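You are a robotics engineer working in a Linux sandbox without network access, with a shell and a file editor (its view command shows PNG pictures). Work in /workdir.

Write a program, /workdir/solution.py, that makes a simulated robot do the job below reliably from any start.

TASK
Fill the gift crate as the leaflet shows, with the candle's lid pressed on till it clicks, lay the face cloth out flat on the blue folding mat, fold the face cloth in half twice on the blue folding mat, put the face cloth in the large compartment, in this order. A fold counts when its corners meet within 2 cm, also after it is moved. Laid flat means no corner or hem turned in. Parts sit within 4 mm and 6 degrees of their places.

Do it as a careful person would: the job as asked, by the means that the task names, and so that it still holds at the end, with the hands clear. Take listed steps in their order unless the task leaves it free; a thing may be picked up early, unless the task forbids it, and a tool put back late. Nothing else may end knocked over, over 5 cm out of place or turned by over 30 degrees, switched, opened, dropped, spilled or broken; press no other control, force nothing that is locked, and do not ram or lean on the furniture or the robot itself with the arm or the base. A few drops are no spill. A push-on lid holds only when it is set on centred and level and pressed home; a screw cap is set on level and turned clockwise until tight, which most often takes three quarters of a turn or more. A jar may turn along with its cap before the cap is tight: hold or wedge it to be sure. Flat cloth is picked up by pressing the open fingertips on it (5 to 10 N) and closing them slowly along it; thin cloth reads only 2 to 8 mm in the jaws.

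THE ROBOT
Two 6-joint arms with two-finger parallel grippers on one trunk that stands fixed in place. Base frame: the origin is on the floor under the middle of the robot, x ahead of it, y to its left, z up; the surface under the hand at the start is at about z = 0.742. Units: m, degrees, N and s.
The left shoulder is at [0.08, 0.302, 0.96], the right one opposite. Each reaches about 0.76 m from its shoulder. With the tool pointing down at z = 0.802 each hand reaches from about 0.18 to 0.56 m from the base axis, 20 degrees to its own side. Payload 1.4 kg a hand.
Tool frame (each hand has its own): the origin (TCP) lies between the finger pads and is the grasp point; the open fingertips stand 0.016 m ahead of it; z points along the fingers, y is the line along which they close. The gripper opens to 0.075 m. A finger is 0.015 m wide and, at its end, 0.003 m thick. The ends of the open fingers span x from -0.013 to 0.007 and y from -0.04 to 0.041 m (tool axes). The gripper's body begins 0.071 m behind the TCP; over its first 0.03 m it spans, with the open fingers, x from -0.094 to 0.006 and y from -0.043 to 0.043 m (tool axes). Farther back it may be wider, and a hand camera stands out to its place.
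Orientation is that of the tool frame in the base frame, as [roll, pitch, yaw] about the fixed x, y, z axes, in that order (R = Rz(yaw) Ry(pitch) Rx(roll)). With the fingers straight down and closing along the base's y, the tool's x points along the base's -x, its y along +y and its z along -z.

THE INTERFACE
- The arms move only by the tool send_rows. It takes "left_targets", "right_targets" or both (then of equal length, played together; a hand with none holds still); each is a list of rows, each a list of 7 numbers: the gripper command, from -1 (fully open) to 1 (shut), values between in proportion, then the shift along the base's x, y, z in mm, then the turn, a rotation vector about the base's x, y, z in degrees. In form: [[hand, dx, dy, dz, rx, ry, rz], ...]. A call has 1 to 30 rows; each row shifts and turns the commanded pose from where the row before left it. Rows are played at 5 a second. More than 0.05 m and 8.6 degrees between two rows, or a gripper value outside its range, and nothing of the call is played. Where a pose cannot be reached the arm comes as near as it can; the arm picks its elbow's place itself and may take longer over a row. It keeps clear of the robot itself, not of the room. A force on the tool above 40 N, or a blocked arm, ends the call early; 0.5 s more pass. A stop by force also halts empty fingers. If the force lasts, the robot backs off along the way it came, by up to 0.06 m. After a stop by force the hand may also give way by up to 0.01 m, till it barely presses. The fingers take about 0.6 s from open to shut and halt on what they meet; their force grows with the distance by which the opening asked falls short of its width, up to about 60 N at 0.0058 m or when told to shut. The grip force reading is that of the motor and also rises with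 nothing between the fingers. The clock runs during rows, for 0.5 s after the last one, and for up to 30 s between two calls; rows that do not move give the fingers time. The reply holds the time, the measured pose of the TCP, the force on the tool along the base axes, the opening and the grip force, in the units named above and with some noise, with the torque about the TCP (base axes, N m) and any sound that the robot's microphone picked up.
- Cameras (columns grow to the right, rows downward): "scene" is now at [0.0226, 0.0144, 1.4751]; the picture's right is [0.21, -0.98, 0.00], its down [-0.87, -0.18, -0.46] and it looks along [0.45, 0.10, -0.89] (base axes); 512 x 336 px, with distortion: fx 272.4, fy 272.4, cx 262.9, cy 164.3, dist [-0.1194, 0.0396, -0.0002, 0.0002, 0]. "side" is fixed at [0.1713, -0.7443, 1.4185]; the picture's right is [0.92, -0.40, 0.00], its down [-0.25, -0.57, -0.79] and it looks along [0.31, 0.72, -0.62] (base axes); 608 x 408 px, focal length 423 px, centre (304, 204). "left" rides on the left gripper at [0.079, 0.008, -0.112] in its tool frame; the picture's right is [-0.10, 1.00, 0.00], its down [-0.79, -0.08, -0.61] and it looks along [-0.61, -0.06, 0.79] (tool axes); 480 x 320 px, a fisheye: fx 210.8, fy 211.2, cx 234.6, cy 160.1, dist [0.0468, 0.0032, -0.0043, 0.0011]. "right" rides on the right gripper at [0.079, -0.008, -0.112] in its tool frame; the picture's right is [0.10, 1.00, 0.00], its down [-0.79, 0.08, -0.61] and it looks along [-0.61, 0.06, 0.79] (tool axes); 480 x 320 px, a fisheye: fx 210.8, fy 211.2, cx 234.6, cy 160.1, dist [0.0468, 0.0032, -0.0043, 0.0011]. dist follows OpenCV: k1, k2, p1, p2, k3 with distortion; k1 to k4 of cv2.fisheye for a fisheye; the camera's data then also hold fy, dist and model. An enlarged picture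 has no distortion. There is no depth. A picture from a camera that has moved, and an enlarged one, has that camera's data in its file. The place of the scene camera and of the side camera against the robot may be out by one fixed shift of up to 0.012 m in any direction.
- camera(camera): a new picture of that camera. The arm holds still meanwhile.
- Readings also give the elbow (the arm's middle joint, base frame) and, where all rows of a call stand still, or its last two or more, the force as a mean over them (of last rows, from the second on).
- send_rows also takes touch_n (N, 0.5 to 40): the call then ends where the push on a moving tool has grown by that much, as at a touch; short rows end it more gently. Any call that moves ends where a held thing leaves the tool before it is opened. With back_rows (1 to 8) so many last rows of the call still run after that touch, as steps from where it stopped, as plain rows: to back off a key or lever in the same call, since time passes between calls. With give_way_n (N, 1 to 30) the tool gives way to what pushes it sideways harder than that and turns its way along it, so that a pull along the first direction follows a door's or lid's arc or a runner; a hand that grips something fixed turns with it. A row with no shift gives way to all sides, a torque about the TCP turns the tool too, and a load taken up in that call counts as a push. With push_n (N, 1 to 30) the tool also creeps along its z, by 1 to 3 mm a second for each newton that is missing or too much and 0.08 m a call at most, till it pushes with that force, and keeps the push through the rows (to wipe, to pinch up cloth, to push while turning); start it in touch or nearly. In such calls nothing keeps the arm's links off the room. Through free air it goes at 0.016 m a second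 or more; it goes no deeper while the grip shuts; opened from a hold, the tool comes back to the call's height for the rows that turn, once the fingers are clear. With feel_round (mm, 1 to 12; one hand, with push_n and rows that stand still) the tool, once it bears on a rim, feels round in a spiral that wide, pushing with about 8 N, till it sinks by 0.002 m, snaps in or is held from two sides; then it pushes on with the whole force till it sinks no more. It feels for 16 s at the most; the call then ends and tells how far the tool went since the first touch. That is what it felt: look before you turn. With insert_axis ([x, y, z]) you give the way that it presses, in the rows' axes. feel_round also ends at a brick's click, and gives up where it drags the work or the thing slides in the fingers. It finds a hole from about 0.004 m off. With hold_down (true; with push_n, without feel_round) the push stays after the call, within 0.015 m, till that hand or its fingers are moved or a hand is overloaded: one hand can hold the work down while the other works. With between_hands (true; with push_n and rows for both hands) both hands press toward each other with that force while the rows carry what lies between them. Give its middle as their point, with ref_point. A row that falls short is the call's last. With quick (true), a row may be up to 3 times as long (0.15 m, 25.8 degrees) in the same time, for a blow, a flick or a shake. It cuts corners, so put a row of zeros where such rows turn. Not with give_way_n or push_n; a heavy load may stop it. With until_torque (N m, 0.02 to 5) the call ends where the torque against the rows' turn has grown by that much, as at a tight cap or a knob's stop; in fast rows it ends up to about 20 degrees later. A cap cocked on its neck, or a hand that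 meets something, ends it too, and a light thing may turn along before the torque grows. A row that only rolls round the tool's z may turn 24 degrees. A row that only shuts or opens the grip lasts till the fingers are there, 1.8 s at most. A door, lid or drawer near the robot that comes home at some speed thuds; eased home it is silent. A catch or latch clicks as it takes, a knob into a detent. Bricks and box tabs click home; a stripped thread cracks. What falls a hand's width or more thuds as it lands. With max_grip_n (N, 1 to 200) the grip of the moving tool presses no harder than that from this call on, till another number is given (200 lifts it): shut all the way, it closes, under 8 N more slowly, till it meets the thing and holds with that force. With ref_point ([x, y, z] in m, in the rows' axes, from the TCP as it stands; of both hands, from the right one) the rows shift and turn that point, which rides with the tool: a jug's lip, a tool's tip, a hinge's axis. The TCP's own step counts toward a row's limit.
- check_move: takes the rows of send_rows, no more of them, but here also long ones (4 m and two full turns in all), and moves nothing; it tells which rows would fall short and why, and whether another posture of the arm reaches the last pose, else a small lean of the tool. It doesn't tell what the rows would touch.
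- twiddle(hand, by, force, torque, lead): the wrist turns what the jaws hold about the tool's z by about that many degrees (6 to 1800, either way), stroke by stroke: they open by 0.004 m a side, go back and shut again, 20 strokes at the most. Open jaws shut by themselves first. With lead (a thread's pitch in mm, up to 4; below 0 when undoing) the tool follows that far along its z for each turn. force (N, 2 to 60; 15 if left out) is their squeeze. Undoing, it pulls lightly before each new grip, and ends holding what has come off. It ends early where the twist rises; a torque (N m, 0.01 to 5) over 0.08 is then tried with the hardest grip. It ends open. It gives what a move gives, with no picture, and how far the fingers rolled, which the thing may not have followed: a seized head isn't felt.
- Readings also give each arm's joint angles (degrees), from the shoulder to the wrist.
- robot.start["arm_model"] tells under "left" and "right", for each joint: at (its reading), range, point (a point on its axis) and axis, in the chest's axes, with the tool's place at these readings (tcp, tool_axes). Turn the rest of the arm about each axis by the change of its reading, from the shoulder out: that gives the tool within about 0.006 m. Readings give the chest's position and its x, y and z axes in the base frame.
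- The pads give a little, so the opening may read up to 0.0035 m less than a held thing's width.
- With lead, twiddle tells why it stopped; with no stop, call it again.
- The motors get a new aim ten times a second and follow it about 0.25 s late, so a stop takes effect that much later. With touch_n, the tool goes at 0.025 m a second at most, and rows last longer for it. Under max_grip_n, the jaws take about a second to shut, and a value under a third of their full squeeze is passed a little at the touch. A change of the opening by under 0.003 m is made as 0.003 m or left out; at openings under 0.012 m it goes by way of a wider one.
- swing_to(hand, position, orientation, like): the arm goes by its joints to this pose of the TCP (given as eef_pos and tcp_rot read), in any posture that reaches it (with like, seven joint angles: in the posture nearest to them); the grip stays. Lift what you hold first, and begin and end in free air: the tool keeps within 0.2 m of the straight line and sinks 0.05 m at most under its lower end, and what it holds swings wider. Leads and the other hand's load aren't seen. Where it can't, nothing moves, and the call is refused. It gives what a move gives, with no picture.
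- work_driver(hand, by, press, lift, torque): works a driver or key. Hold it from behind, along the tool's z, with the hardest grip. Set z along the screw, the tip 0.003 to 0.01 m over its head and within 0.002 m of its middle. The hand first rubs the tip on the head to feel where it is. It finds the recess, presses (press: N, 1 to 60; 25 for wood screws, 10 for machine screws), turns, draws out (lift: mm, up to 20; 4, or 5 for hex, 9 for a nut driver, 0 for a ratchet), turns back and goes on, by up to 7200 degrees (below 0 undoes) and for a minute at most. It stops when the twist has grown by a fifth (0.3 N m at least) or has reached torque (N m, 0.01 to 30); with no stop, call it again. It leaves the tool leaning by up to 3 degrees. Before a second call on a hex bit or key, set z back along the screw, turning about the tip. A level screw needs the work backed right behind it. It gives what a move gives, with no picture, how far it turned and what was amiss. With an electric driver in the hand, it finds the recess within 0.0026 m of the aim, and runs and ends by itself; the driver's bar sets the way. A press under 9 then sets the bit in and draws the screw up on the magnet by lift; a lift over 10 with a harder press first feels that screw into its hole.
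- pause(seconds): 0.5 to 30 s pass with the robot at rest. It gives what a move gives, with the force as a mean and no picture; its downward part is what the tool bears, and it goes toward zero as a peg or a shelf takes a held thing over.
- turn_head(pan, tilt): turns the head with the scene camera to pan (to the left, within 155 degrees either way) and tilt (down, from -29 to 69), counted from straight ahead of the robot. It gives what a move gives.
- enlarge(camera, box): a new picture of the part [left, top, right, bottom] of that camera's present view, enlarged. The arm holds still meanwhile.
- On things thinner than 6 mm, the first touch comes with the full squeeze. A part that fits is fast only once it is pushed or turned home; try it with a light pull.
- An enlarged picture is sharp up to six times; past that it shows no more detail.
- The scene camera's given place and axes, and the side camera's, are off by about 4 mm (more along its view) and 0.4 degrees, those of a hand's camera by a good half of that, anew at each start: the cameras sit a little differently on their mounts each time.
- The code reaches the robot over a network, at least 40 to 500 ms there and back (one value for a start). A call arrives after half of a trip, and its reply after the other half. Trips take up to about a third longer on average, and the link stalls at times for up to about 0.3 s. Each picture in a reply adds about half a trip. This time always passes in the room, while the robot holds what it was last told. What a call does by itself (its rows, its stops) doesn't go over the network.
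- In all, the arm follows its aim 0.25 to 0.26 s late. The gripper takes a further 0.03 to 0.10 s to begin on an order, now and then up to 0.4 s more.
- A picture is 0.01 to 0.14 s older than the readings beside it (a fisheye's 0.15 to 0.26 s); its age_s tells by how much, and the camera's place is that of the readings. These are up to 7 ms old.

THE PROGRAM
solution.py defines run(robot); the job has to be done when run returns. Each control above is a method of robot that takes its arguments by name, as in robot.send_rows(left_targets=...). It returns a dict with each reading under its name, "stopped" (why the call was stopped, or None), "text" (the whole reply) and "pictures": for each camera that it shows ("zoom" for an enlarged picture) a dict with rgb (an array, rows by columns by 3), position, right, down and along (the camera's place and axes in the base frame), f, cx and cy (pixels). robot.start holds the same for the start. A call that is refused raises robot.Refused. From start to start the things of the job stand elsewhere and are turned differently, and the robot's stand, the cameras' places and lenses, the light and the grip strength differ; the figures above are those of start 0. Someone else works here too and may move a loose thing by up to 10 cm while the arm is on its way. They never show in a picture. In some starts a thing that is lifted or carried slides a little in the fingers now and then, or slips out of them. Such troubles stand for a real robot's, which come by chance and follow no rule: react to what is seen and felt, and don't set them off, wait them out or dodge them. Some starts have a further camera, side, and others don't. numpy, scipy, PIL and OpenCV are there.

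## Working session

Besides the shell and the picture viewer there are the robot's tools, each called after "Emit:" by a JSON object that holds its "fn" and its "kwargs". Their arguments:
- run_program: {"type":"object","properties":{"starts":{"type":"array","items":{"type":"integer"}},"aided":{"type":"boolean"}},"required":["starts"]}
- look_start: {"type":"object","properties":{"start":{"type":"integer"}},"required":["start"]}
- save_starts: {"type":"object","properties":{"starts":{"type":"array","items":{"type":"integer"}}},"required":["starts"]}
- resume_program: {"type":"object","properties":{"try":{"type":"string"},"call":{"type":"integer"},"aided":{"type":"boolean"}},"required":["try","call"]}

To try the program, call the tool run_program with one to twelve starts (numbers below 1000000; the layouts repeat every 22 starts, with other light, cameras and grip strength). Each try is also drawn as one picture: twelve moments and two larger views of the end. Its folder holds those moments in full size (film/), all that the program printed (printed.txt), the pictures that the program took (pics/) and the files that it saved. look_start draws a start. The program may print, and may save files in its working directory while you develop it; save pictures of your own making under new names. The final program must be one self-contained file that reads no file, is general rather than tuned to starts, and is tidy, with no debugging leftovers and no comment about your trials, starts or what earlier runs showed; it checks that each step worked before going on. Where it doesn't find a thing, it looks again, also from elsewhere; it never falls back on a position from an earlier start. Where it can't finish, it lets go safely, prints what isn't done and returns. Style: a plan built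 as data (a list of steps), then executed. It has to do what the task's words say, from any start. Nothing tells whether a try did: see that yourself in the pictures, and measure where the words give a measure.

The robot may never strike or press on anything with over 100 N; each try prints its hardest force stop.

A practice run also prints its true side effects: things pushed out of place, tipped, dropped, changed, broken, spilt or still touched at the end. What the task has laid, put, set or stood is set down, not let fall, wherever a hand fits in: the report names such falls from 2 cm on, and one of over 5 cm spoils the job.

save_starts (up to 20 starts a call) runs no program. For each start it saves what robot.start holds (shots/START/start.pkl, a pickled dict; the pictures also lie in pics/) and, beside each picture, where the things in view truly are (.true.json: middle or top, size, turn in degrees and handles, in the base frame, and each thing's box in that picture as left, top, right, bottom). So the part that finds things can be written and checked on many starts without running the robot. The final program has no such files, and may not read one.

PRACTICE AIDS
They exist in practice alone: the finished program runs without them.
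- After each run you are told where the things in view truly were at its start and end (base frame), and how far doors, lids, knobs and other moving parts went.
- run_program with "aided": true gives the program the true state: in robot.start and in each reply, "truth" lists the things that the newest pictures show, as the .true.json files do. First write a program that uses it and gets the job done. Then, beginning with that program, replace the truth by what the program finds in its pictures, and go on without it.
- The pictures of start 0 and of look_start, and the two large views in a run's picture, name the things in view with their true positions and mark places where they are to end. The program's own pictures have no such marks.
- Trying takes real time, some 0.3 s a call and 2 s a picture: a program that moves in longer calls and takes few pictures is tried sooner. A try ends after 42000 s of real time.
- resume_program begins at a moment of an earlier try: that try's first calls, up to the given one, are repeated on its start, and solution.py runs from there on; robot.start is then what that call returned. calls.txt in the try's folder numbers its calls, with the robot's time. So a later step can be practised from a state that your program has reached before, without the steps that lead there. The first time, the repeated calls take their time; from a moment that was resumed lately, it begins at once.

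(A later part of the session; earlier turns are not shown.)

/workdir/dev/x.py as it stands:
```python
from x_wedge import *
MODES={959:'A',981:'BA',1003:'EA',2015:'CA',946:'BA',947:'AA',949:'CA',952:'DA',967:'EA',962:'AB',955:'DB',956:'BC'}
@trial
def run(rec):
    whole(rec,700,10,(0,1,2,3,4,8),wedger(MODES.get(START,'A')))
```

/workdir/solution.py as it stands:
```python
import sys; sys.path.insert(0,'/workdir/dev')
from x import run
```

Emit:
{"fn": "run_program", "kwargs": {"starts": [959,981,1003,2015,946,947,949,952,967,962,955,956], "aided": true}}

```text
start 959: the program ran to its end; ended at 716 s after 457 calls; force stops 0; side effects: none; picture: runs/058_start959/film.png
truly, at the start (base frame, m): crate divider middle [0.524, -0.565, 0.771], turned -5.0 degrees; cork insert middle [0.786, -0.465, 0.753], turned -167.0 degrees; shower gel bottle middle [0.522, 0.387, 0.781], turned -131.0 degrees; lotion bottle middle [0.713, 0.278, 0.781], turned 52.0 degrees; lip balm stick middle [0.703, 0.21, 0.774], turned 68.0 degrees; bath salts jar middle [0.656, 0.131, 0.771], turned -142.0 degrees; travel candle middle [0.592, 0.277, 0.762], turned -68.0 degrees; candle lid middle [0.719, -0.077, 0.746], turned -7.0 degrees; face cloth middle [0.48, 0.156, 0.761], its own corners [[0.507, 0.229, 0.747], [0.427, 0.169, 0.743], [0.452, 0.016, 0.745], [0.577, 0.206, 0.747]], 34% lying open; blue folding mat top [0.53, -0.085, 0.742], turned -90.0 degrees; large compartment top [0.495, -0.38, 0.745], turned -90.0 degrees; gift crate middle [0.53, -0.38, 0.763], turned -90.0 degrees
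truly, at the end (base frame, m): crate divider middle [0.507, -0.404, 0.772], turned 76.0 degrees; cork insert middle [0.54, -0.41, 0.759], turned -104.0 degrees; shower gel bottle middle [0.522, 0.387, 0.781], turned -131.0 degrees; lotion bottle middle [0.713, 0.278, 0.781], turned 52.0 degrees; lip balm stick middle [0.703, 0.21, 0.774], turned 68.0 degrees; bath salts jar middle [0.656, 0.131, 0.771], turned -142.0 degrees; travel candle middle [0.524, -0.476, 0.784], turned -142.0 degrees; candle lid middle [0.719, -0.077, 0.746], turned -7.0 degrees; face cloth middle [0.48, 0.156, 0.761], its own corners [[0.507, 0.229, 0.747], [0.427, 0.169, 0.743], [0.454, 0.016, 0.745], [0.577, 0.206, 0.747]], 34% lying open; blue folding mat top [0.53, -0.085, 0.742], turned -90.0 degrees; large compartment top [0.41, -0.38, 0.745], turned -104.0 degrees; gift crate middle [0.444, -0.388, 0.763], turned -104.0 degrees; divider holder middle [0.524, -0.566, 0.748], turned -4.0 degrees

start 981: the program ran to its end; ended at 508 s after 257 calls; force stops 0; side effects: none; picture: runs/058_start981/film.png
truly, at the start (base frame, m): crate divider middle [0.524, -0.565, 0.771], turned -5.0 degrees; cork insert middle [0.786, -0.465, 0.753], turned -167.0 degrees; shower gel bottle middle [0.522, 0.387, 0.781], turned -131.0 degrees; lotion bottle middle [0.713, 0.278, 0.781], turned 52.0 degrees; lip balm stick middle [0.703, 0.21, 0.774], turned 68.0 degrees; bath salts jar middle [0.656, 0.131, 0.771], turned -142.0 degrees; travel candle middle [0.592, 0.277, 0.762], turned -68.0 degrees; candle lid middle [0.719, -0.077, 0.746], turned -7.0 degrees; face cloth middle [0.48, 0.156, 0.761], its own corners [[0.507, 0.229, 0.747], [0.427, 0.169, 0.743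], [0.452, 0.016, 0.745], [0.577, 0.206, 0.747]], 34% lying open; blue folding mat top [0.53, -0.085, 0.742], turned -90.0 degrees; large compartment top [0.495, -0.38, 0.745], turned -90.0 degrees; gift crate middle [0.53, -0.38, 0.763], turned -90.0 degrees
truly, at the end (base frame, m): crate divider middle [0.562, -0.358, 0.772], turned 90.0 degrees; cork insert middle [0.602, -0.356, 0.759], turned -90.0 degrees; shower gel bottle middle [0.522, 0.387, 0.781], turned -131.0 degrees; lotion bottle middle [0.713, 0.278, 0.781], turned 52.0 degrees; lip balm stick middle [0.703, 0.21, 0.774], turned 68.0 degrees; bath salts jar middle [0.656, 0.131, 0.771], turned -142.0 degrees; travel candle middle [0.603, -0.425, 0.783], turned -71.0 degrees; candle lid middle [0.719, -0.077, 0.746], turned -7.0 degrees; face cloth middle [0.48, 0.156, 0.761], its own corners [[0.507, 0.229, 0.747], [0.427, 0.169, 0.743], [0.453, 0.017, 0.745], [0.577, 0.206, 0.747]], 34% lying open; blue folding mat top [0.53, -0.085, 0.742], turned -90.0 degrees; large compartment top [0.462, -0.357, 0.745], turned -90.0 degrees; divider holder middle [0.524, -0.565, 0.748], turned -4.0 degrees; gift crate middle [0.497, -0.357, 0.763], turned -90.0 degrees; yellow ribbon spool middle [0.436, 0.845, 0.77], turned -90.0 degrees

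start 1003: the program ran to its end; ended at 243 s after 159 calls; force stops 0; side effects: none; picture: runs/058_start1003/film.png
truly, at the start (base frame, m): crate divider middle [0.524, -0.565, 0.771], turned -5.0 degrees; cork insert middle [0.786, -0.465, 0.753], turned -167.0 degrees; shower gel bottle middle [0.522, 0.387, 0.781], turned -131.0 degrees; lotion bottle middle [0.713, 0.278, 0.781], turned 52.0 degrees; lip balm stick middle [0.703, 0.21, 0.774], turned 68.0 degrees; bath salts jar middle [0.656, 0.131, 0.771], turned -142.0 degrees; travel candle middle [0.592, 0.277, 0.762], turned -68.0 degrees; candle lid middle [0.719, -0.077, 0.746], turned -7.0 degrees; face cloth middle [0.48, 0.156, 0.761], its own corners [[0.507, 0.229, 0.747], [0.427, 0.169, 0.743], [0.452, 0.016, 0.745], [0.577, 0.206, 0.747]], 34% lying open; blue folding mat top [0.53, -0.085, 0.742], turned -90.0 degrees; large compartment top [0.495, -0.38, 0.745], turned -90.0 degrees; gift crate middle [0.53, -0.38, 0.763], turned -90.0 degrees
truly, at the end (base frame, m): crate divider middle [0.558, -0.385, 0.772], turned 90.0 degrees; cork insert middle [0.597, -0.384, 0.759], turned -90.0 degrees; shower gel bottle middle [0.522, 0.387, 0.781], turned -131.0 degrees; lotion bottle middle [0.713, 0.278, 0.781], turned 52.0 degrees; lip balm stick middle [0.703, 0.21, 0.774], turned 68.0 degrees; bath salts jar middle [0.656, 0.131, 0.771], turned -142.0 degrees; travel candle middle [0.598, -0.453, 0.78], turned -169.0 degrees; candle lid middle [0.719, -0.077, 0.746], turned -7.0 degrees; face cloth middle [0.48, 0.156, 0.761], its own corners [[0.507, 0.229, 0.747], [0.427, 0.169, 0.743], [0.453, 0.017, 0.745], [0.577, 0.206, 0.747]], 34% lying open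; blue folding mat top [0.53, -0.085, 0.742], turned -90.0 degrees; large compartment top [0.457, -0.383, 0.745], turned -90.0 degrees; gift crate middle [0.492, -0.384, 0.763], turned -90.0 degrees; divider holder middle [0.524, -0.567, 0.748], turned -4.0 degrees; yellow ribbon spool middle [0.436, 0.845, 0.77], turned -90.0 degrees

start 2015: the program ran to its end; ended at 341 s after 212 calls; force stops 0; side effects: none; picture: runs/058_start2015/film.png
truly, at the start (base frame, m): crate divider middle [0.524, -0.565, 0.771], turned -5.0 degrees; cork insert middle [0.786, -0.465, 0.753], turned -167.0 degrees; shower gel bottle middle [0.522, 0.387, 0.781], turned -131.0 degrees; lotion bottle middle [0.713, 0.278, 0.781], turned 52.0 degrees; lip balm stick middle [0.703, 0.21, 0.774], turned 68.0 degrees; bath salts jar middle [0.656, 0.131, 0.771], turned -142.0 degrees; travel candle middle [0.592, 0.277, 0.762], turned -68.0 degrees; candle lid middle [0.719, -0.077, 0.746], turned -7.0 degrees; face cloth middle [0.48, 0.156, 0.761], its own corners [[0.507, 0.229, 0.747], [0.427, 0.169, 0.743], [0.452, 0.016, 0.745], [0.577, 0.206, 0.747]], 34% lying open; blue folding mat top [0.53, -0.085, 0.742], turned -90.0 degrees; large compartment top [0.495, -0.38, 0.745], turned -90.0 degrees; gift crate middle [0.53, -0.38, 0.763], turned -90.0 degrees
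truly, at the end (base frame, m): crate divider middle [0.539, -0.398, 0.772], turned 84.0 degrees; cork insert middle [0.578, -0.4, 0.759], turned -96.0 degrees; shower gel bottle middle [0.522, 0.387, 0.781], turned -131.0 degrees; lotion bottle middle [0.713, 0.278, 0.781], turned 52.0 degrees; lip balm stick middle [0.703, 0.21, 0.774], turned 68.0 degrees; bath salts jar middle [0.656, 0.131, 0.771], turned -142.0 degrees; travel candle middle [0.573, -0.469, 0.78], turned -70.0 degrees; candle lid middle [0.719, -0.077, 0.746], turned -7.0 degrees; face cloth middle [0.48, 0.156, 0.761], its own corners [[0.507, 0.229, 0.747], [0.427, 0.169, 0.743], [0.453, 0.017, 0.745], [0.577, 0.206, 0.747]], 34% lying open; blue folding mat top [0.53, -0.085, 0.742], turned -90.0 degrees; large compartment top [0.439, -0.387, 0.745], turned -96.0 degrees; gift crate middle [0.474, -0.391, 0.763], turned -96.0 degrees; divider holder middle [0.524, -0.565, 0.748], turned -4.0 degrees

start 946: the program ran to its end; ended at 261 s after 166 calls; force stops 0; side effects: none; picture: runs/058_start946/film.png
truly, at the start (base frame, m): crate divider middle [0.47, -0.42, 0.771], turned -6.0 degrees; cork insert middle [0.565, -0.241, 0.753], turned -93.0 degrees; shower gel bottle middle [0.505, 0.464, 0.781], turned 76.0 degrees; lotion bottle middle [0.594, 0.139, 0.781], turned 96.0 degrees; lip balm stick middle [0.532, 0.416, 0.774], turned -127.0 degrees; bath salts jar middle [0.447, 0.369, 0.771], turned -123.0 degrees; travel candle middle [0.525, 0.34, 0.762], turned -117.0 degrees; candle lid middle [0.573, 0.076, 0.746], turned -23.0 degrees; face cloth middle [0.268, 0.43, 0.761], its own corners [[0.309, 0.496, 0.746], [0.219, 0.451, 0.743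], [0.213, 0.299, 0.743], [0.375, 0.462, 0.745]], 34% lying open; blue folding mat top [0.38, 0.065, 0.742], turned -90.0 degrees; large compartment top [0.345, -0.23, 0.745], turned -90.0 degrees; gift crate middle [0.38, -0.23, 0.763], turned -90.0 degrees; divider holder middle [0.47, -0.42, 0.748], turned -6.0 degrees
truly, at the end (base frame, m): crate divider middle [0.446, -0.234, 0.772], turned 89.0 degrees; cork insert middle [0.486, -0.234, 0.759], turned -91.0 degrees; shower gel bottle middle [0.505, 0.464, 0.781], turned 76.0 degrees; lotion bottle middle [0.594, 0.139, 0.781], turned 96.0 degrees; lip balm stick middle [0.532, 0.416, 0.774], turned -127.0 degrees; bath salts jar middle [0.447, 0.369, 0.771], turned -123.0 degrees; travel candle middle [0.485, -0.302, 0.78], turned -96.0 degrees; candle lid middle [0.573, 0.076, 0.746], turned -23.0 degrees; face cloth middle [0.268, 0.43, 0.761], its own corners [[0.309, 0.496, 0.746], [0.219, 0.451, 0.743], [0.213, 0.299, 0.743], [0.375, 0.462, 0.745]], 34% lying open; blue folding mat top [0.38, 0.065, 0.742], turned -90.0 degrees; large compartment top [0.346, -0.232, 0.745], turned -91.0 degrees; divider holder middle [0.47, -0.42, 0.748], turned -5.0 degrees; gift crate middle [0.381, -0.232, 0.763], turned -91.0 degrees

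start 947: the program ran to its end; ended at 286 s after 185 calls; force stops 0; side effects: none; picture: runs/058_start947/film.png
truly, at the start (base frame, m): crate divider middle [0.518, -0.563, 0.771], turned -19.0 degrees; cork insert middle [0.735, -0.475, 0.753], turned -21.0 degrees; shower gel bottle middle [0.674, 0.194, 0.781], turned 164.0 degrees; lotion bottle middle [0.609, 0.199, 0.781], turned 159.0 degrees; lip balm stick middle [0.59, 0.278, 0.774], turned 96.0 degrees; bath salts jar middle [0.764, 0.165, 0.771], turned 20.0 degrees; travel candle middle [0.686, -0.052, 0.762], turned -70.0 degrees; candle lid middle [0.553, 0.367, 0.746], turned -74.0 degrees; face cloth middle [0.386, 0.28, 0.762], its own corners [[0.428, 0.344, 0.748], [0.336, 0.302, 0.743], [0.338, 0.146, 0.743], [0.487, 0.314, 0.745]], 33% lying open; blue folding mat top [0.48, -0.085, 0.742], turned -90.0 degrees; large compartment top [0.445, -0.38, 0.745], turned -90.0 degrees; gift crate middle [0.48, -0.38, 0.763], turned -90.0 degrees
truly, at the end (base frame, m): crate divider middle [0.545, -0.379, 0.772], turned -90.0 degrees; cork insert middle [0.585, -0.378, 0.759], turned -90.0 degrees; shower gel bottle middle [0.674, 0.194, 0.781], turned 164.0 degrees; lotion bottle middle [0.609, 0.199, 0.781], turned 159.0 degrees; lip balm stick middle [0.59, 0.278, 0.774], turned 96.0 degrees; bath salts jar middle [0.764, 0.165, 0.771], turned 20.0 degrees; travel candle middle [0.586, -0.447, 0.783], turned -93.0 degrees; candle lid middle [0.553, 0.367, 0.746], turned -74.0 degrees; face cloth middle [0.386, 0.28, 0.762], its own corners [[0.428, 0.344, 0.748], [0.336, 0.302, 0.743], [0.338, 0.146, 0.743], [0.487, 0.314, 0.745]], 33% lying open; blue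 folding mat top [0.48, -0.085, 0.742], turned -90.0 degrees; large compartment top [0.445, -0.379, 0.745], turned -90.0 degrees; gift crate middle [0.48, -0.379, 0.763], turned -90.0 degrees; divider holder middle [0.519, -0.562, 0.748], turned -19.0 degrees

start 949: the program ran to its end; ended at 702 s after 530 calls; force stops 0; side effects: none; picture: runs/058_start949/film.png
truly, at the start (base frame, m): crate divider middle [0.36, -0.335, 0.771], turned 7.0 degrees; cork insert middle [0.632, -0.236, 0.753], turned -86.0 degrees; shower gel bottle middle [0.53, 0.546, 0.781], turned -115.0 degrees; lotion bottle middle [0.652, 0.186, 0.781], turned -167.0 degrees; lip balm stick middle [0.662, 0.047, 0.774], turned 157.0 degrees; bath salts jar middle [0.465, 0.551, 0.771], turned 179.0 degrees; travel candle middle [0.49, 0.371, 0.762], turned -37.0 degrees; candle lid middle [0.644, 0.48, 0.746], turned -135.0 degrees; face cloth middle [0.331, 0.354, 0.763], its own corners [[0.355, 0.427, 0.743], [0.283, 0.362, 0.743], [0.308, 0.214, 0.745], [0.428, 0.409, 0.745]], 33% lying open; blue folding mat top [0.43, 0.115, 0.742], turned -90.0 degrees; large compartment top [0.395, -0.18, 0.745], turned -90.0 degrees; divider holder middle [0.36, -0.335, 0.748], turned 7.0 degrees; gift crate middle [0.43, -0.18, 0.763], turned -90.0 degrees
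truly, at the end (base frame, m): crate divider middle [0.496, -0.181, 0.772], turned 90.0 degrees; cork insert middle [0.532, -0.18, 0.77], turned -90.0 degrees; shower gel bottle middle [0.53, 0.546, 0.781], turned -115.0 degrees; lotion bottle middle [0.652, 0.186, 0.781], turned -167.0 degrees; lip balm stick middle [0.662, 0.047, 0.774], turned 157.0 degrees; bath salts jar middle [0.465, 0.551, 0.771], turned 179.0 degrees; travel candle middle [0.359, 0.03, 0.764], turned 20.0 degrees; candle lid middle [0.644, 0.48, 0.746], turned -135.0 degrees; face cloth middle [0.331, 0.354, 0.763], its own corners [[0.355, 0.427, 0.743], [0.283, 0.362, 0.743], [0.308, 0.214, 0.745], [0.428, 0.409, 0.745]], 33% lying open; blue folding mat top [0.43, 0.115, 0.742], turned -90.0 degrees; large compartment top [0.395, -0.181, 0.745], turned -90.0 degrees; divider holder middle [0.36, -0.336, 0.748], turned 8.0 degrees; gift crate middle [0.43, -0.181, 0.763], turned -90.0 degrees

start 952: the program ran to its end; ended at 665 s after 570 calls; force stops 0; side effects: none; picture: runs/058_start952/film.png
truly, at the start (base frame, m): crate divider middle [0.491, -0.414, 0.771], turned -17.0 degrees; cork insert middle [0.766, -0.209, 0.753], turned -171.0 degrees; shower gel bottle middle [0.643, 0.303, 0.781], turned -177.0 degrees; lotion bottle middle [0.716, 0.438, 0.781], turned -16.0 degrees; lip balm stick middle [0.533, 0.373, 0.774], turned -174.0 degrees; bath salts jar middle [0.697, 0.184, 0.771], turned -45.0 degrees; travel candle middle [0.556, 0.29, 0.762], turned -104.0 degrees; candle lid middle [0.702, 0.284, 0.746], turned -54.0 degrees; face cloth middle [0.365, 0.35, 0.763], its own corners [[0.411, 0.401, 0.743], [0.32, 0.369, 0.743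], [0.309, 0.222, 0.743], [0.469, 0.378, 0.744]], 31% lying open; blue folding mat top [0.48, 0.065, 0.742], turned -90.0 degrees; large compartment top [0.445, -0.23, 0.745], turned -90.0 degrees; gift crate middle [0.48, -0.23, 0.763], turned -90.0 degrees
truly, at the end (base frame, m): crate divider middle [0.521, -0.23, 0.772], turned 86.0 degrees; cork insert middle [0.556, -0.232, 0.759], turned -95.0 degrees; shower gel bottle middle [0.643, 0.303, 0.781], turned -177.0 degrees; lotion bottle middle [0.716, 0.438, 0.781], turned -16.0 degrees; lip balm stick middle [0.533, 0.373, 0.774], turned -174.0 degrees; bath salts jar middle [0.697, 0.184, 0.771], turned -45.0 degrees; travel candle middle [0.55, -0.301, 0.784], turned 154.0 degrees; candle lid middle [0.702, 0.284, 0.746], turned -54.0 degrees; face cloth middle [0.365, 0.35, 0.763], its own corners [[0.411, 0.401, 0.743], [0.32, 0.369, 0.743], [0.309, 0.222, 0.743], [0.469, 0.378, 0.744]], 31% lying open; blue folding mat top [0.48, 0.065, 0.742], turned -90.0 degrees; large compartment top [0.421, -0.223, 0.745], turned -94.0 degrees; divider holder middle [0.491, -0.414, 0.748], turned -17.0 degrees; gift crate middle [0.456, -0.225, 0.763], turned -94.0 degrees

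start 967: the program ran to its end; ended at 263 s after 164 calls; force stops 0; side effects: none; picture: runs/058_start967/film.png
truly, at the start (base frame, m): crate divider middle [0.474, -0.491, 0.771], turned -22.0 degrees; cork insert middle [0.755, -0.397, 0.753], turned -78.0 degrees; shower gel bottle middle [0.549, 0.341, 0.781], turned 152.0 degrees; lotion bottle middle [0.511, 0.183, 0.781], turned 102.0 degrees; lip balm stick middle [0.535, 0.277, 0.774], turned 120.0 degrees; bath salts jar middle [0.662, -0.02, 0.772], turned 156.0 degrees; travel candle middle [0.612, 0.417, 0.762], turned -137.0 degrees; candle lid middle [0.625, 0.207, 0.746], turned -61.0 degrees; face cloth middle [0.368, 0.223, 0.762], its own corners [[0.378, 0.301, 0.748], [0.313, 0.224, 0.743], [0.368, 0.081, 0.745], [0.445, 0.296, 0.744]], 33% lying open; blue folding mat top [0.48, -0.035, 0.742], turned -90.0 degrees; large compartment top [0.445, -0.33, 0.745], turned -90.0 degrees; gift crate middle [0.48, -0.33, 0.763], turned -90.0 degrees; divider holder middle [0.474, -0.491, 0.748], turned -22.0 degrees
truly, at the end (base frame, m): crate divider middle [0.545, -0.331, 0.772], turned -90.0 degrees; cork insert middle [0.585, -0.331, 0.759], turned -90.0 degrees; shower gel bottle middle [0.549, 0.341, 0.781], turned 152.0 degrees; lotion bottle middle [0.511, 0.183, 0.781], turned 102.0 degrees; lip balm stick middle [0.535, 0.277, 0.774], turned 120.0 degrees; bath salts jar middle [0.662, -0.02, 0.772], turned 156.0 degrees; travel candle middle [0.586, -0.4, 0.782], turned 61.0 degrees; candle lid middle [0.625, 0.207, 0.746], turned -61.0 degrees; face cloth middle [0.368, 0.223, 0.762], its own corners [[0.378, 0.301, 0.748], [0.313, 0.224, 0.743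], [0.368, 0.081, 0.745], [0.445, 0.296, 0.744]], 33% lying open; blue folding mat top [0.48, -0.035, 0.742], turned -90.0 degrees; large compartment top [0.445, -0.33, 0.745], turned -90.0 degrees; divider holder middle [0.474, -0.491, 0.748], turned -22.0 degrees; gift crate middle [0.48, -0.33, 0.763], turned -90.0 degrees

start 962: the program ran to its end; ended at 294 s after 171 calls; force stops 0; side effects: none; picture: runs/058_start962/film.png
truly, at the start (base frame, m): crate divider middle [0.441, -0.536, 0.771], turned 16.0 degrees; cork insert middle [0.72, -0.48, 0.753], turned 91.0 degrees; shower gel bottle middle [0.628, 0.219, 0.781], turned 54.0 degrees; lotion bottle middle [0.685, 0.044, 0.781], turned 51.0 degrees; lip balm stick middle [0.568, 0.139, 0.774], turned 83.0 degrees; bath salts jar middle [0.55, 0.219, 0.771], turned 166.0 degrees; travel candle middle [0.668, 0.104, 0.762], turned -144.0 degrees; candle lid middle [0.722, 0.223, 0.746], turned 1.0 degrees; face cloth middle [0.352, 0.164, 0.761], its own corners [[0.389, 0.231, 0.747], [0.3, 0.182, 0.743], [0.311, 0.024, 0.744], [0.451, 0.208, 0.744]], 33% lying open; blue folding mat top [0.48, -0.085, 0.742], turned -90.0 degrees; large compartment top [0.445, -0.38, 0.745], turned -90.0 degrees; gift crate middle [0.48, -0.38, 0.763], turned -90.0 degrees
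truly, at the end (base frame, m): crate divider middle [0.546, -0.38, 0.772], turned -90.0 degrees; cork insert middle [0.586, -0.38, 0.759], turned -90.0 degrees; shower gel bottle middle [0.628, 0.219, 0.781], turned 54.0 degrees; lotion bottle middle [0.685, 0.044, 0.781], turned 51.0 degrees; lip balm stick middle [0.568, 0.139, 0.774], turned 83.0 degrees; bath salts jar middle [0.55, 0.219, 0.771], turned 166.0 degrees; travel candle middle [0.587, -0.449, 0.78], turned 126.0 degrees; candle lid middle [0.722, 0.223, 0.746], turned 1.0 degrees; face cloth middle [0.352, 0.164, 0.761], its own corners [[0.389, 0.231, 0.747], [0.3, 0.182, 0.743], [0.311, 0.024, 0.744], [0.451, 0.208, 0.744]], 34% lying open; blue folding mat top [0.48, -0.085, 0.742], turned -90.0 degrees; large compartment top [0.446, -0.38, 0.745], turned -90.0 degrees; divider holder middle [0.442, -0.538, 0.748], turned 16.0 degrees; gift crate middle [0.481, -0.38, 0.763], turned -90.0 degrees

start 955: the program ran to its end; ended at 342 s after 190 calls; force stops 0; side effects: none; picture: runs/058_start955/film.png
truly, at the start (base frame, m): crate divider middle [0.441, -0.428, 0.771], turned 5.0 degrees; cork insert middle [0.747, -0.381, 0.753], turned -156.0 degrees; shower gel bottle middle [0.566, 0.204, 0.781], turned -168.0 degrees; lotion bottle middle [0.656, 0.24, 0.781], turned 2.0 degrees; lip balm stick middle [0.513, 0.265, 0.774], turned 69.0 degrees; bath salts jar middle [0.589, 0.319, 0.771], turned -40.0 degrees; travel candle middle [0.424, 0.47, 0.762], turned 136.0 degrees; candle lid middle [0.688, 0.123, 0.746], turned -75.0 degrees; face cloth middle [0.386, 0.272, 0.761], its own corners [[0.414, 0.344, 0.748], [0.332, 0.286, 0.743], [0.359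, 0.132, 0.745], [0.481, 0.324, 0.745]], 34% lying open; blue folding mat top [0.48, 0.015, 0.742], turned -90.0 degrees; large compartment top [0.445, -0.28, 0.745], turned -90.0 degrees; gift crate middle [0.48, -0.28, 0.763], turned -90.0 degrees; divider holder middle [0.441, -0.428, 0.748], turned 5.0 degrees
truly, at the end (base frame, m): crate divider middle [0.546, -0.282, 0.772], turned 90.0 degrees; cork insert middle [0.585, -0.283, 0.759], turned -90.0 degrees; shower gel bottle middle [0.566, 0.204, 0.781], turned -168.0 degrees; lotion bottle middle [0.656, 0.24, 0.781], turned 2.0 degrees; lip balm stick middle [0.513, 0.265, 0.774], turned 69.0 degrees; bath salts jar middle [0.589, 0.319, 0.771], turned -40.0 degrees; travel candle middle [0.586, -0.352, 0.782], turned 23.0 degrees; candle lid middle [0.688, 0.123, 0.746], turned -75.0 degrees; face cloth middle [0.386, 0.272, 0.761], its own corners [[0.414, 0.344, 0.748], [0.332, 0.286, 0.743], [0.359, 0.132, 0.745], [0.481, 0.324, 0.745]], 34% lying open; blue folding mat top [0.48, 0.015, 0.742], turned -90.0 degrees; large compartment top [0.445, -0.281, 0.745], turned -90.0 degrees; divider holder middle [0.441, -0.428, 0.748], turned 5.0 degrees; gift crate middle [0.48, -0.281, 0.763], turned -90.0 degrees

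start 956: the program ran to its end; ended at 301 s after 147 calls; force stops 0; side effects: none; picture: runs/058_start956/film.png
truly, at the start (base frame, m): crate divider middle [0.47, -0.513, 0.771], turned -11.0 degrees; cork insert middle [0.757, -0.342, 0.753], turned -124.0 degrees; shower gel bottle middle [0.688, 0.084, 0.781], turned -81.0 degrees; lotion bottle middle [0.603, 0.291, 0.781], turned 101.0 degrees; lip balm stick middle [0.694, -0.013, 0.774], turned 128.0 degrees; bath salts jar middle [0.577, 0.389, 0.771], turned 108.0 degrees; travel candle middle [0.544, 0.177, 0.762], turned -53.0 degrees; candle lid middle [0.662, 0.281, 0.746], turned 7.0 degrees; face cloth middle [0.364, 0.276, 0.763], its own corners [[0.399, 0.346, 0.743], [0.321, 0.289, 0.743], [0.329, 0.142, 0.743], [0.469, 0.309, 0.745]], 32% lying open; blue folding mat top [0.48, -0.035, 0.742], turned -90.0 degrees; large compartment top [0.445, -0.33, 0.745], turned -90.0 degrees; gift crate middle [0.48, -0.33, 0.763], turned -90.0 degrees
truly, at the end (base frame, m): crate divider middle [0.546, -0.327, 0.772], turned -90.0 degrees; cork insert middle [0.585, -0.326, 0.759], turned -90.0 degrees; shower gel bottle middle [0.688, 0.084, 0.781], turned -81.0 degrees; lotion bottle middle [0.603, 0.291, 0.781], turned 101.0 degrees; lip balm stick middle [0.694, -0.013, 0.774], turned 128.0 degrees; bath salts jar middle [0.577, 0.389, 0.771], turned 108.0 degrees; travel candle middle [0.587, -0.395, 0.78], turned 1.0 degrees; candle lid middle [0.662, 0.281, 0.746], turned 7.0 degrees; face cloth middle [0.364, 0.276, 0.763], its own corners [[0.399, 0.346, 0.743], [0.321, 0.289, 0.743], [0.329, 0.142, 0.743], [0.469, 0.309, 0.745]], 32% lying open; blue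 folding mat top [0.48, -0.035, 0.742], turned -90.0 degrees; large compartment top [0.445, -0.328, 0.745], turned -90.0 degrees; divider holder middle [0.47, -0.513, 0.748], turned -11.0 degrees; gift crate middle [0.48, -0.328, 0.763], turned -90.0 degrees
```

```bash
cd /workdir; cp dev/fallback_052.py solution.py; python3 dev/wstory.py 058 900; ls -la /tmp/m?.txt; grep -h "FAIL\|HIT\|Error\|PRINT" /tmp/m0.txt /tmp/m1.txt; grep -B8 FAILED /tmp/m0.txt /tmp/m1.txt | cut -c1-160
```

```text
058_start1003 13 #126 FORCED E | 16/17(q0.84) | 17/19(q0.89) | 17/18(q0.89) | #133 LET_GO | 3/3(q0.92) | #139 PRESS | 3/3(q0.86) | #149 PRESS | 3/3(q0.85) | 1/0(q0.92) | #159 HOME | #159 PRINT All steps are done.

058_start2015 13 #136 FORCED C | 17/18(q0.89) | 18/19(q0.90) | #143 LET_GO | 28/28(q0.90) | #149 PICK candle right hd -87 tilt 27 -> hd 30 tilt 55 tip [ 6.5  0.  38. ] w 0. | 27/28(q0.92) | #153 SET_DOWN | 1/2(q0.79) | #156 LET_GO | #158 PICK candle right hd 30 tilt 40 -> hd -16 tilt 40 tip [ 3.6  0.  24. ] w 0. | 0/0(q0.81) | #162 FORCED A | 17/18(q0.90) | 18/19(q0.90) | 18/19(q0.91) | #169 LET_GO | 43/44(q0.90) | #175 PICK candle right hd -13 tilt 44 -> hd 50 tilt -0 tip [-4.  0. 28.] w 0.038 | 46/44(q0.88) | #179 SET_DOWN | 2/2(q0.89) | #182 LET_GO | #184 PICK candle right hd 30 tilt 40 -> hd -16 tilt 40 tip [ 3.6  0.  24. ] w 0. | 0/0(q0.81) | #188 SEAT | 17/18(q0.88) | 18/19(q0.89) | 4/5(q0.70) | 1/2(q0.75) | #196 LET_GO | 2/2(q0.90) | #202 PRESS | 2/2(q0.83) | 1/1(q0.93) | #212 HOME | #212 PRINT All steps are done.

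058_start946 0 #77 FORCED B | 17/17(q0.81) | 17/18(q0.83) | 18/19(q0.84) | #84 LET_GO | 44/44(q0.86) | #90 PICK candle right hd -0 tilt 49 -> hd 40 tilt 5 tip [-3.  0. 38.] w 0.0352  | 47/44(q0.84) | #94 PRINT candle: the jaws did not close on the candle | 32/41(q0.61) | 39/41(q0.71) | #110 PICK candle right hd -23 tilt 39 -> hd 40 tilt -0 tip [-4.  0. 28.] w 0.038 | 44/41(q0.74) | #114 SET_DOWN | 2/5(q0.50) | #117 LET_GO | #119 PICK candle right hd 40 tilt 30 -> hd 39 tilt 30 tip [ 1.7  0.  28. ] w 0.0 | 0/0(q0.79) | #123 FORCED A | 17/18(q0.77) | 18/19(q0.86) | #130 LET_GO | 21/20(q0.86) | #136 PRESS | 20/20(q0.85) | 22/22(q0.91) | #146 PICK candle right hd 1 tilt 8 -> hd 40 tilt 30 tip [ 1.7  0.  28. ] w 0.038 | 22/22(q0.85) | #150 SEAT | 17/18(q0.76) | 18/19(q0.76) | 10/10(q0.72) | 0/1(q0.69) | #160 LET_GO | 1/1(q0.94) | #166 HOME | #166 PRINT All steps are done.

058_start947 1 #108 FORCED A | 17/18(q0.85) | 19/20(q0.81) | #115 LET_GO | 25/25(q0.85) | #121 PICK candle right hd -10 tilt 66 -> hd -20 tilt 40 tip [ 3.6  0.  38. ] w 0 | 24/25(q0.80) | #125 FORCED A | 15/16(q0.91) | 18/18(q0.92) | 18/19(q0.92) | #132 LET_GO | 21/20(q0.88) | #138 PRESS | 21/20(q0.87) | 21/24(q0.72) | #148 PRESS | 24/24(q0.87) | #158 PICK candle right hd -19 tilt 26 -> hd 40 tilt 50 tip [ 5.5  0.  28. ] w 0. | 24/24(q0.86) | #162 SET_DOWN | 0/1(q0.75) | #165 LET_GO | #167 PICK candle right hd 40 tilt 40 -> hd -10 tilt 40 tip [ 3.6  0.  24. ] w 0. | 0/0(q0.84) | #171 SEAT | 17/18(q0.88) | 18/19(q0.90) | 0/1(q0.79) | #179 LET_GO | 1/1(q0.92) | #185 HOME | #185 PRINT All steps are done.

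058_start949 3 #85 FORCED C | 17/18(q0.85) | 18/19(q0.85) | 19/20(q0.87) | #92 LET_GO | 30/30(q0.92) | #98 PICK candle right hd -81 tilt -0 -> hd 0 tilt 30 tip [ 1.7  0.  28. ] w 0.0 | 30/30(q0.87) | #102 FORCED A | 17/17(q0.82) | 17/18(q0.86) | 18/19(q0.88) | #109 LET_GO | 20/20(q0.90) | #115 PRESS | 20/20(q0.86) | 27/27(q0.89) | #125 PICK candle right hd -41 tilt 8 -> hd -0 tilt 35 tip [ 2.7  0.  28. ] w 0.0 | 26/27(q0.88) | #129 SEAT | 17/18(q0.85) | #131 PRINT candle: the insert is no longer where it was | #133 SET_DOWN | 0/1(q0.81) | #136 LET_GO | 0/0(q0.73) | #144 PICK candle right hd 50 tilt 29 -> hd -0 tilt 30 tip [ 1.7  0.  24. ] w 0.0 | 0/0(q0.83) | #148 SEAT | 17/18(q0.85) | #150 PRINT candle: the insert is no longer where it was | #152 SET_DOWN | 1/1(q0.83) | #155 LET_GO | 0/0(q0.72) | #163 PICK candle right hd 20 tilt 40 -> hd -20 tilt 40 tip [ 3.6  0.  28. ] w 0. | 0/0(q0.86) | #167 SEAT 

058_start952 6 #96 FORCED D | 17/18(q0.87) | #103 LET_GO | 31/31(q0.92) | #109 PICK candle right hd -9 tilt 18 -> hd 50 tilt 50 tip [ 5.5  0.  28. ] w 0.0 | 31/31(q0.87) | #113 SET_DOWN | 1/0(q0.81) | #116 LET_GO | #118 PICK candle right hd 50 tilt 41 -> hd -0 tilt 40 tip [ 3.6  0.  28. ] w 0.0 | 0/0(q0.79) | #122 FORCED A | 17/18(q0.87) | 18/19(q0.89) | #129 LET_GO | 21/20(q0.90) | #135 PRESS | 21/20(q0.85) | 39/66(q0.42) | #145 PRINT candle: the candle is not seen in its place | 30/66(q0.14) | 52/66(q0.65) | 90/66(q0.00) | #191 PRINT candle: the candle is not to be seen | 21/66(q0.18) | 52/66(q0.65) | 90/66(q0.00) | #228 PRINT candle: the candle is not to be seen | 21/66(q0.19) | 52/66(q0.64) | 87/66(q0.55) | 101/66(q0.60) | #267 SLIDE | 87/66(q0.52) | #305 SLIDE | 90/66(q0.55) | #308 PRINT candle: the hand did not get to the candle | 89/66(q0.42) | 52/66(q0.64) | 90/66(q0.00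) | #348 PRINT candle: th

058_start955 9 #110 FORCED D | 17/18(q0.86) | 18/19(q0.88) | 18/19(q0.86) | #117 LET_GO | 32/31(q0.91) | #123 PICK candle right hd -9 tilt 13 -> hd 40 tilt 45 tip [ 4.6  0.  28. ] w 0.0 | 31/31(q0.75) | #127 SET_DOWN | 0/1(q0.85) | #130 LET_GO | #132 PICK candle right hd 40 tilt 34 -> hd -0 tilt 35 tip [ 2.7  0.  28. ] w 0.0 | 0/0(q0.77) | #136 FORCED B | 16/17(q0.89) | 18/18(q0.90) | 18/19(q0.89) | #143 LET_GO | 47/48(q0.92) | #149 PICK candle right hd -0 tilt 53 -> hd 40 tilt 5 tip [-3.  0. 38.] w 0.0352  | 46/48(q0.87) | #153 PRINT candle: the jaws did not close on the candle | 36/36(q0.89) | #162 PICK candle right hd -8 tilt 71 -> hd -1 tilt 35 tip [ 2.7  0.  38. ] w 0.0 | 34/36(q0.84) | #166 SEAT | 17/18(q0.89) | 17/17(q0.89) | 18/18(q0.89) | 8/9(q0.88) | 18/18(q0.92) | 18/19(q0.91) | 2/1(q0.87) | 0/0(q0.83) | #184 LET_GO | 0/0(q0.91) | #190 HOME | #190 PRINT All steps are done.

058_start956 10 #99 FORCED B | 16/17(q0.87) | 17/18(q0.87) | 17/19(q0.89) | #106 LET_GO | 24/24(q0.92) | #112 PICK candle right hd -80 tilt 16 -> hd -9 tilt 40 tip [ 3.6  0.  28. ] w 0. | 23/24(q0.87) | #116 FORCED C | 17/18(q0.89) | 18/19(q0.86) | #123 LET_GO | 29/29(q0.93) | #129 PICK candle right hd -81 tilt 11 -> hd -9 tilt 40 tip [ 3.6  0.  28. ] w 0. | 28/29(q0.85) | #133 SEAT | 19/20(q0.84) | 18/19(q0.86) | 0/2(q0.75) | 0/1(q0.76) | #141 LET_GO | 1/1(q0.93) | #147 HOME | #147 PRINT All steps are done.

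058_start959 13 #157 FORCED A | 17/18(q0.89) | 18/19(q0.89) | #164 LET_GO | 20/19(q0.89) | #170 PRESS | 20/19(q0.85) | 42/66(q0.47) | #180 PRINT candle: the candle is not seen in its place | 72/66(q0.11) | 49/66(q0.49) | #225 PRINT candle: the candle is not to be seen | 20/66(q0.17) | 48/66(q0.49) | #261 PRINT candle: the candle is not to be seen | 20/66(q0.16) | 48/66(q0.49) | 94/66(q0.51) | #298 PRINT candle: the candle is not to be seen | 20/66(q0.16) | 48/66(q0.50) | #334 PRINT candle: the candle is not to be seen | 20/66(q0.16) | 48/66(q0.48) | #370 PRINT candle: the candle is not to be seen | 20/66(q0.15) | 47/66(q0.48) | #406 PRINT candle: the candle is not to be seen | 72/66(q0.11) | 47/66(q0.49) | #442 PRINT candle: the candle is not to be seen | 20/66(q0.14) | 49/66(q0.49) | #457 QUIT

058_start962 16 #102 FORCED A | 17/18(q0.86) | 18/19(q0.88) | #109 LET_GO | 20/19(q0.90) | #115 PRESS | 20/19(q0.86) | 21/24(q0.75) | #125 PRESS | 24/24(q0.86) | 24/23(q0.91) | #135 PICK candle right hd -9 tilt 26 -> hd 40 tilt 50 tip [ 5.5  0.  28. ] w 0.0 | 23/23(q0.91) | #139 SET_DOWN | 0/1(q0.79) | #142 LET_GO | #144 PICK candle right hd 40 tilt 41 -> hd -10 tilt 40 tip [ 3.6  0.  24. ] w 0. | 0/0(q0.84) | #148 FORCED B | 17/18(q0.87) | #155 LET_GO | 3/3(q0.92) | #161 PRESS | 3/3(q0.84) | 1/0(q0.92) | #171 HOME | #171 PRINT All steps are done.

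058_start967 21 #93 FORCED E | 17/18(q0.88) | 18/19(q0.90) | 18/19(q0.91) | #100 LET_GO | 34/35(q0.76) | #106 PICK candle right hd -0 tilt 70 -> hd -10 tilt 35 tip [ 2.7  0.  28. ] w 0. | 34/35(q0.80) | #110 FORCED A | 16/17(q0.90) | 18/18(q0.89) | 18/19(q0.90) | #117 LET_GO | 19/19(q0.91) | #123 PRESS | 19/19(q0.83) | 22/22(q0.90) | #134 PRESS | 22/22(q0.86) | 24/24(q0.91) | #144 PICK candle right hd -8 tilt 16 -> hd -29 tilt 40 tip [ 3.6  0.  28. ] w 0. | 24/24(q0.87) | #148 SEAT | 16/17(q0.88) | 18/19(q0.88) | 0/2(q0.76) | #158 LET_GO | 2/2(q0.94) | #164 HOME | #164 PRINT All steps are done.

058_start981 13 #171 FORCED B | 17/18(q0.85) | 18/19(q0.86) | #178 LET_GO | 26/26(q0.92) | #184 PICK candle right hd -73 tilt 39 -> hd 50 tilt 65 tip [ 6.5  0.  38. ] w 0. | 25/26(q0.84) | #188 SET_DOWN | 1/5(q0.68) | #191 LET_GO | #193 PICK candle right hd 30 tilt 45 -> hd -10 tilt 45 tip [ 4.6  0.  28. ] w 0. | 0/0(q0.85) | #197 FORCED A | 17/18(q0.85) | 18/19(q0.86) | #204 LET_GO | 20/20(q0.89) | #210 PRESS | 20/20(q0.86) | 19/22(q0.76) | #220 PRESS | 22/22(q0.88) | 25/25(q0.94) | #230 PICK candle right hd -10 tilt 30 -> hd 30 tilt 55 tip [ 6.5  0.  28. ] w 0. | 25/25(q0.89) | #234 SET_DOWN | 1/1(q0.86) | #237 LET_GO | #239 PICK candle right hd 30 tilt 45 -> hd -11 tilt 45 tip [ 4.6  0.  24. ] w 0. | 0/0(q0.82) | #243 SEAT | 17/18(q0.87) | 18/19(q0.86) | 0/1(q0.68) | #251 LET_GO | 1/1(q0.92) | #257 HOME | #257 PRINT All steps are done.

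-rw-r--r-- 1 agent agent  602 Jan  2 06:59 /tmp/m0.txt
-rw-r--r-- 1 agent agent 3252 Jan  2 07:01 /tmp/m1.txt
-rw-r--r-- 1 agent agent  555 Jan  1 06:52 /tmp/m2.txt
-rw-r--r-- 1 agent agent 1007 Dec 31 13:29 /tmp/mc.txt
15 [42 85] HIT left leaflet [0.0178] [0.03] -0.0029188314767022655
FAILED the lid does not sit in its place
/tmp/m1.txt-19 [180 469]  SLIDE lid left [-18.   -5.1  13. ] [ 0.86 -0.09 -0.5 ] [-57.1  18.5   0. ] to [0.726 0.251 0.74 ] 122
/tmp/m1.txt-19 [185 487]  SLIDE lid left [-18.   -5.1  13. ] [ 0.86 -0.09 -0.5 ] [-57.1  18.5   0. ] to [0.726 0.251 0.74 ] 122
/tmp/m1.txt-19 [190 505]  SLIDE lid left [-18.   -5.1  13. ] [ 0.86 -0.09 -0.5 ] [-57.1  18.5   0. ] to [0.726 0.251 0.74 ] 122
/tmp/m1.txt-19 [195 522]  SLIDE lid left [-18.   -5.1  13. ] [ 0.86 -0.09 -0.5 ] [-57.1  18.5   0. ] to [0.726 0.251 0.74 ] 122
/tmp/m1.txt-19 [200 540]  SLIDE lid left [-18.   -5.1  13. ] [ 0.86 -0.09 -0.5 ] [-57.1  18.5   0. ] to [0.726 0.251 0.74 ] 122
/tmp/m1.txt-19 [205 558]  SLIDE lid left [-18.   -5.1  13. ] [ 0.86 -0.09 -0.5 ] [-57.1  18.5   0. ] to [0.726 0.251 0.74 ] 122
/tmp/m1.txt-19 [210 575]  SLIDE lid left [-18.   -5.1  13. ] [ 0.86 -0.09 -0.5 ] [-57.1  18.5   0. ] to [0.726 0.251 0.74 ] 122
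/tmp/m1.txt-19 [215 593]  SLIDE lid left [-18.   -5.1  13. ] [ 0.86 -0.09 -0.5 ] [-57.1  18.5   0. ] to [0.726 0.251 0.74 ] 122
/tmp/m1.txt:FAILED the lid does not sit in its place
```

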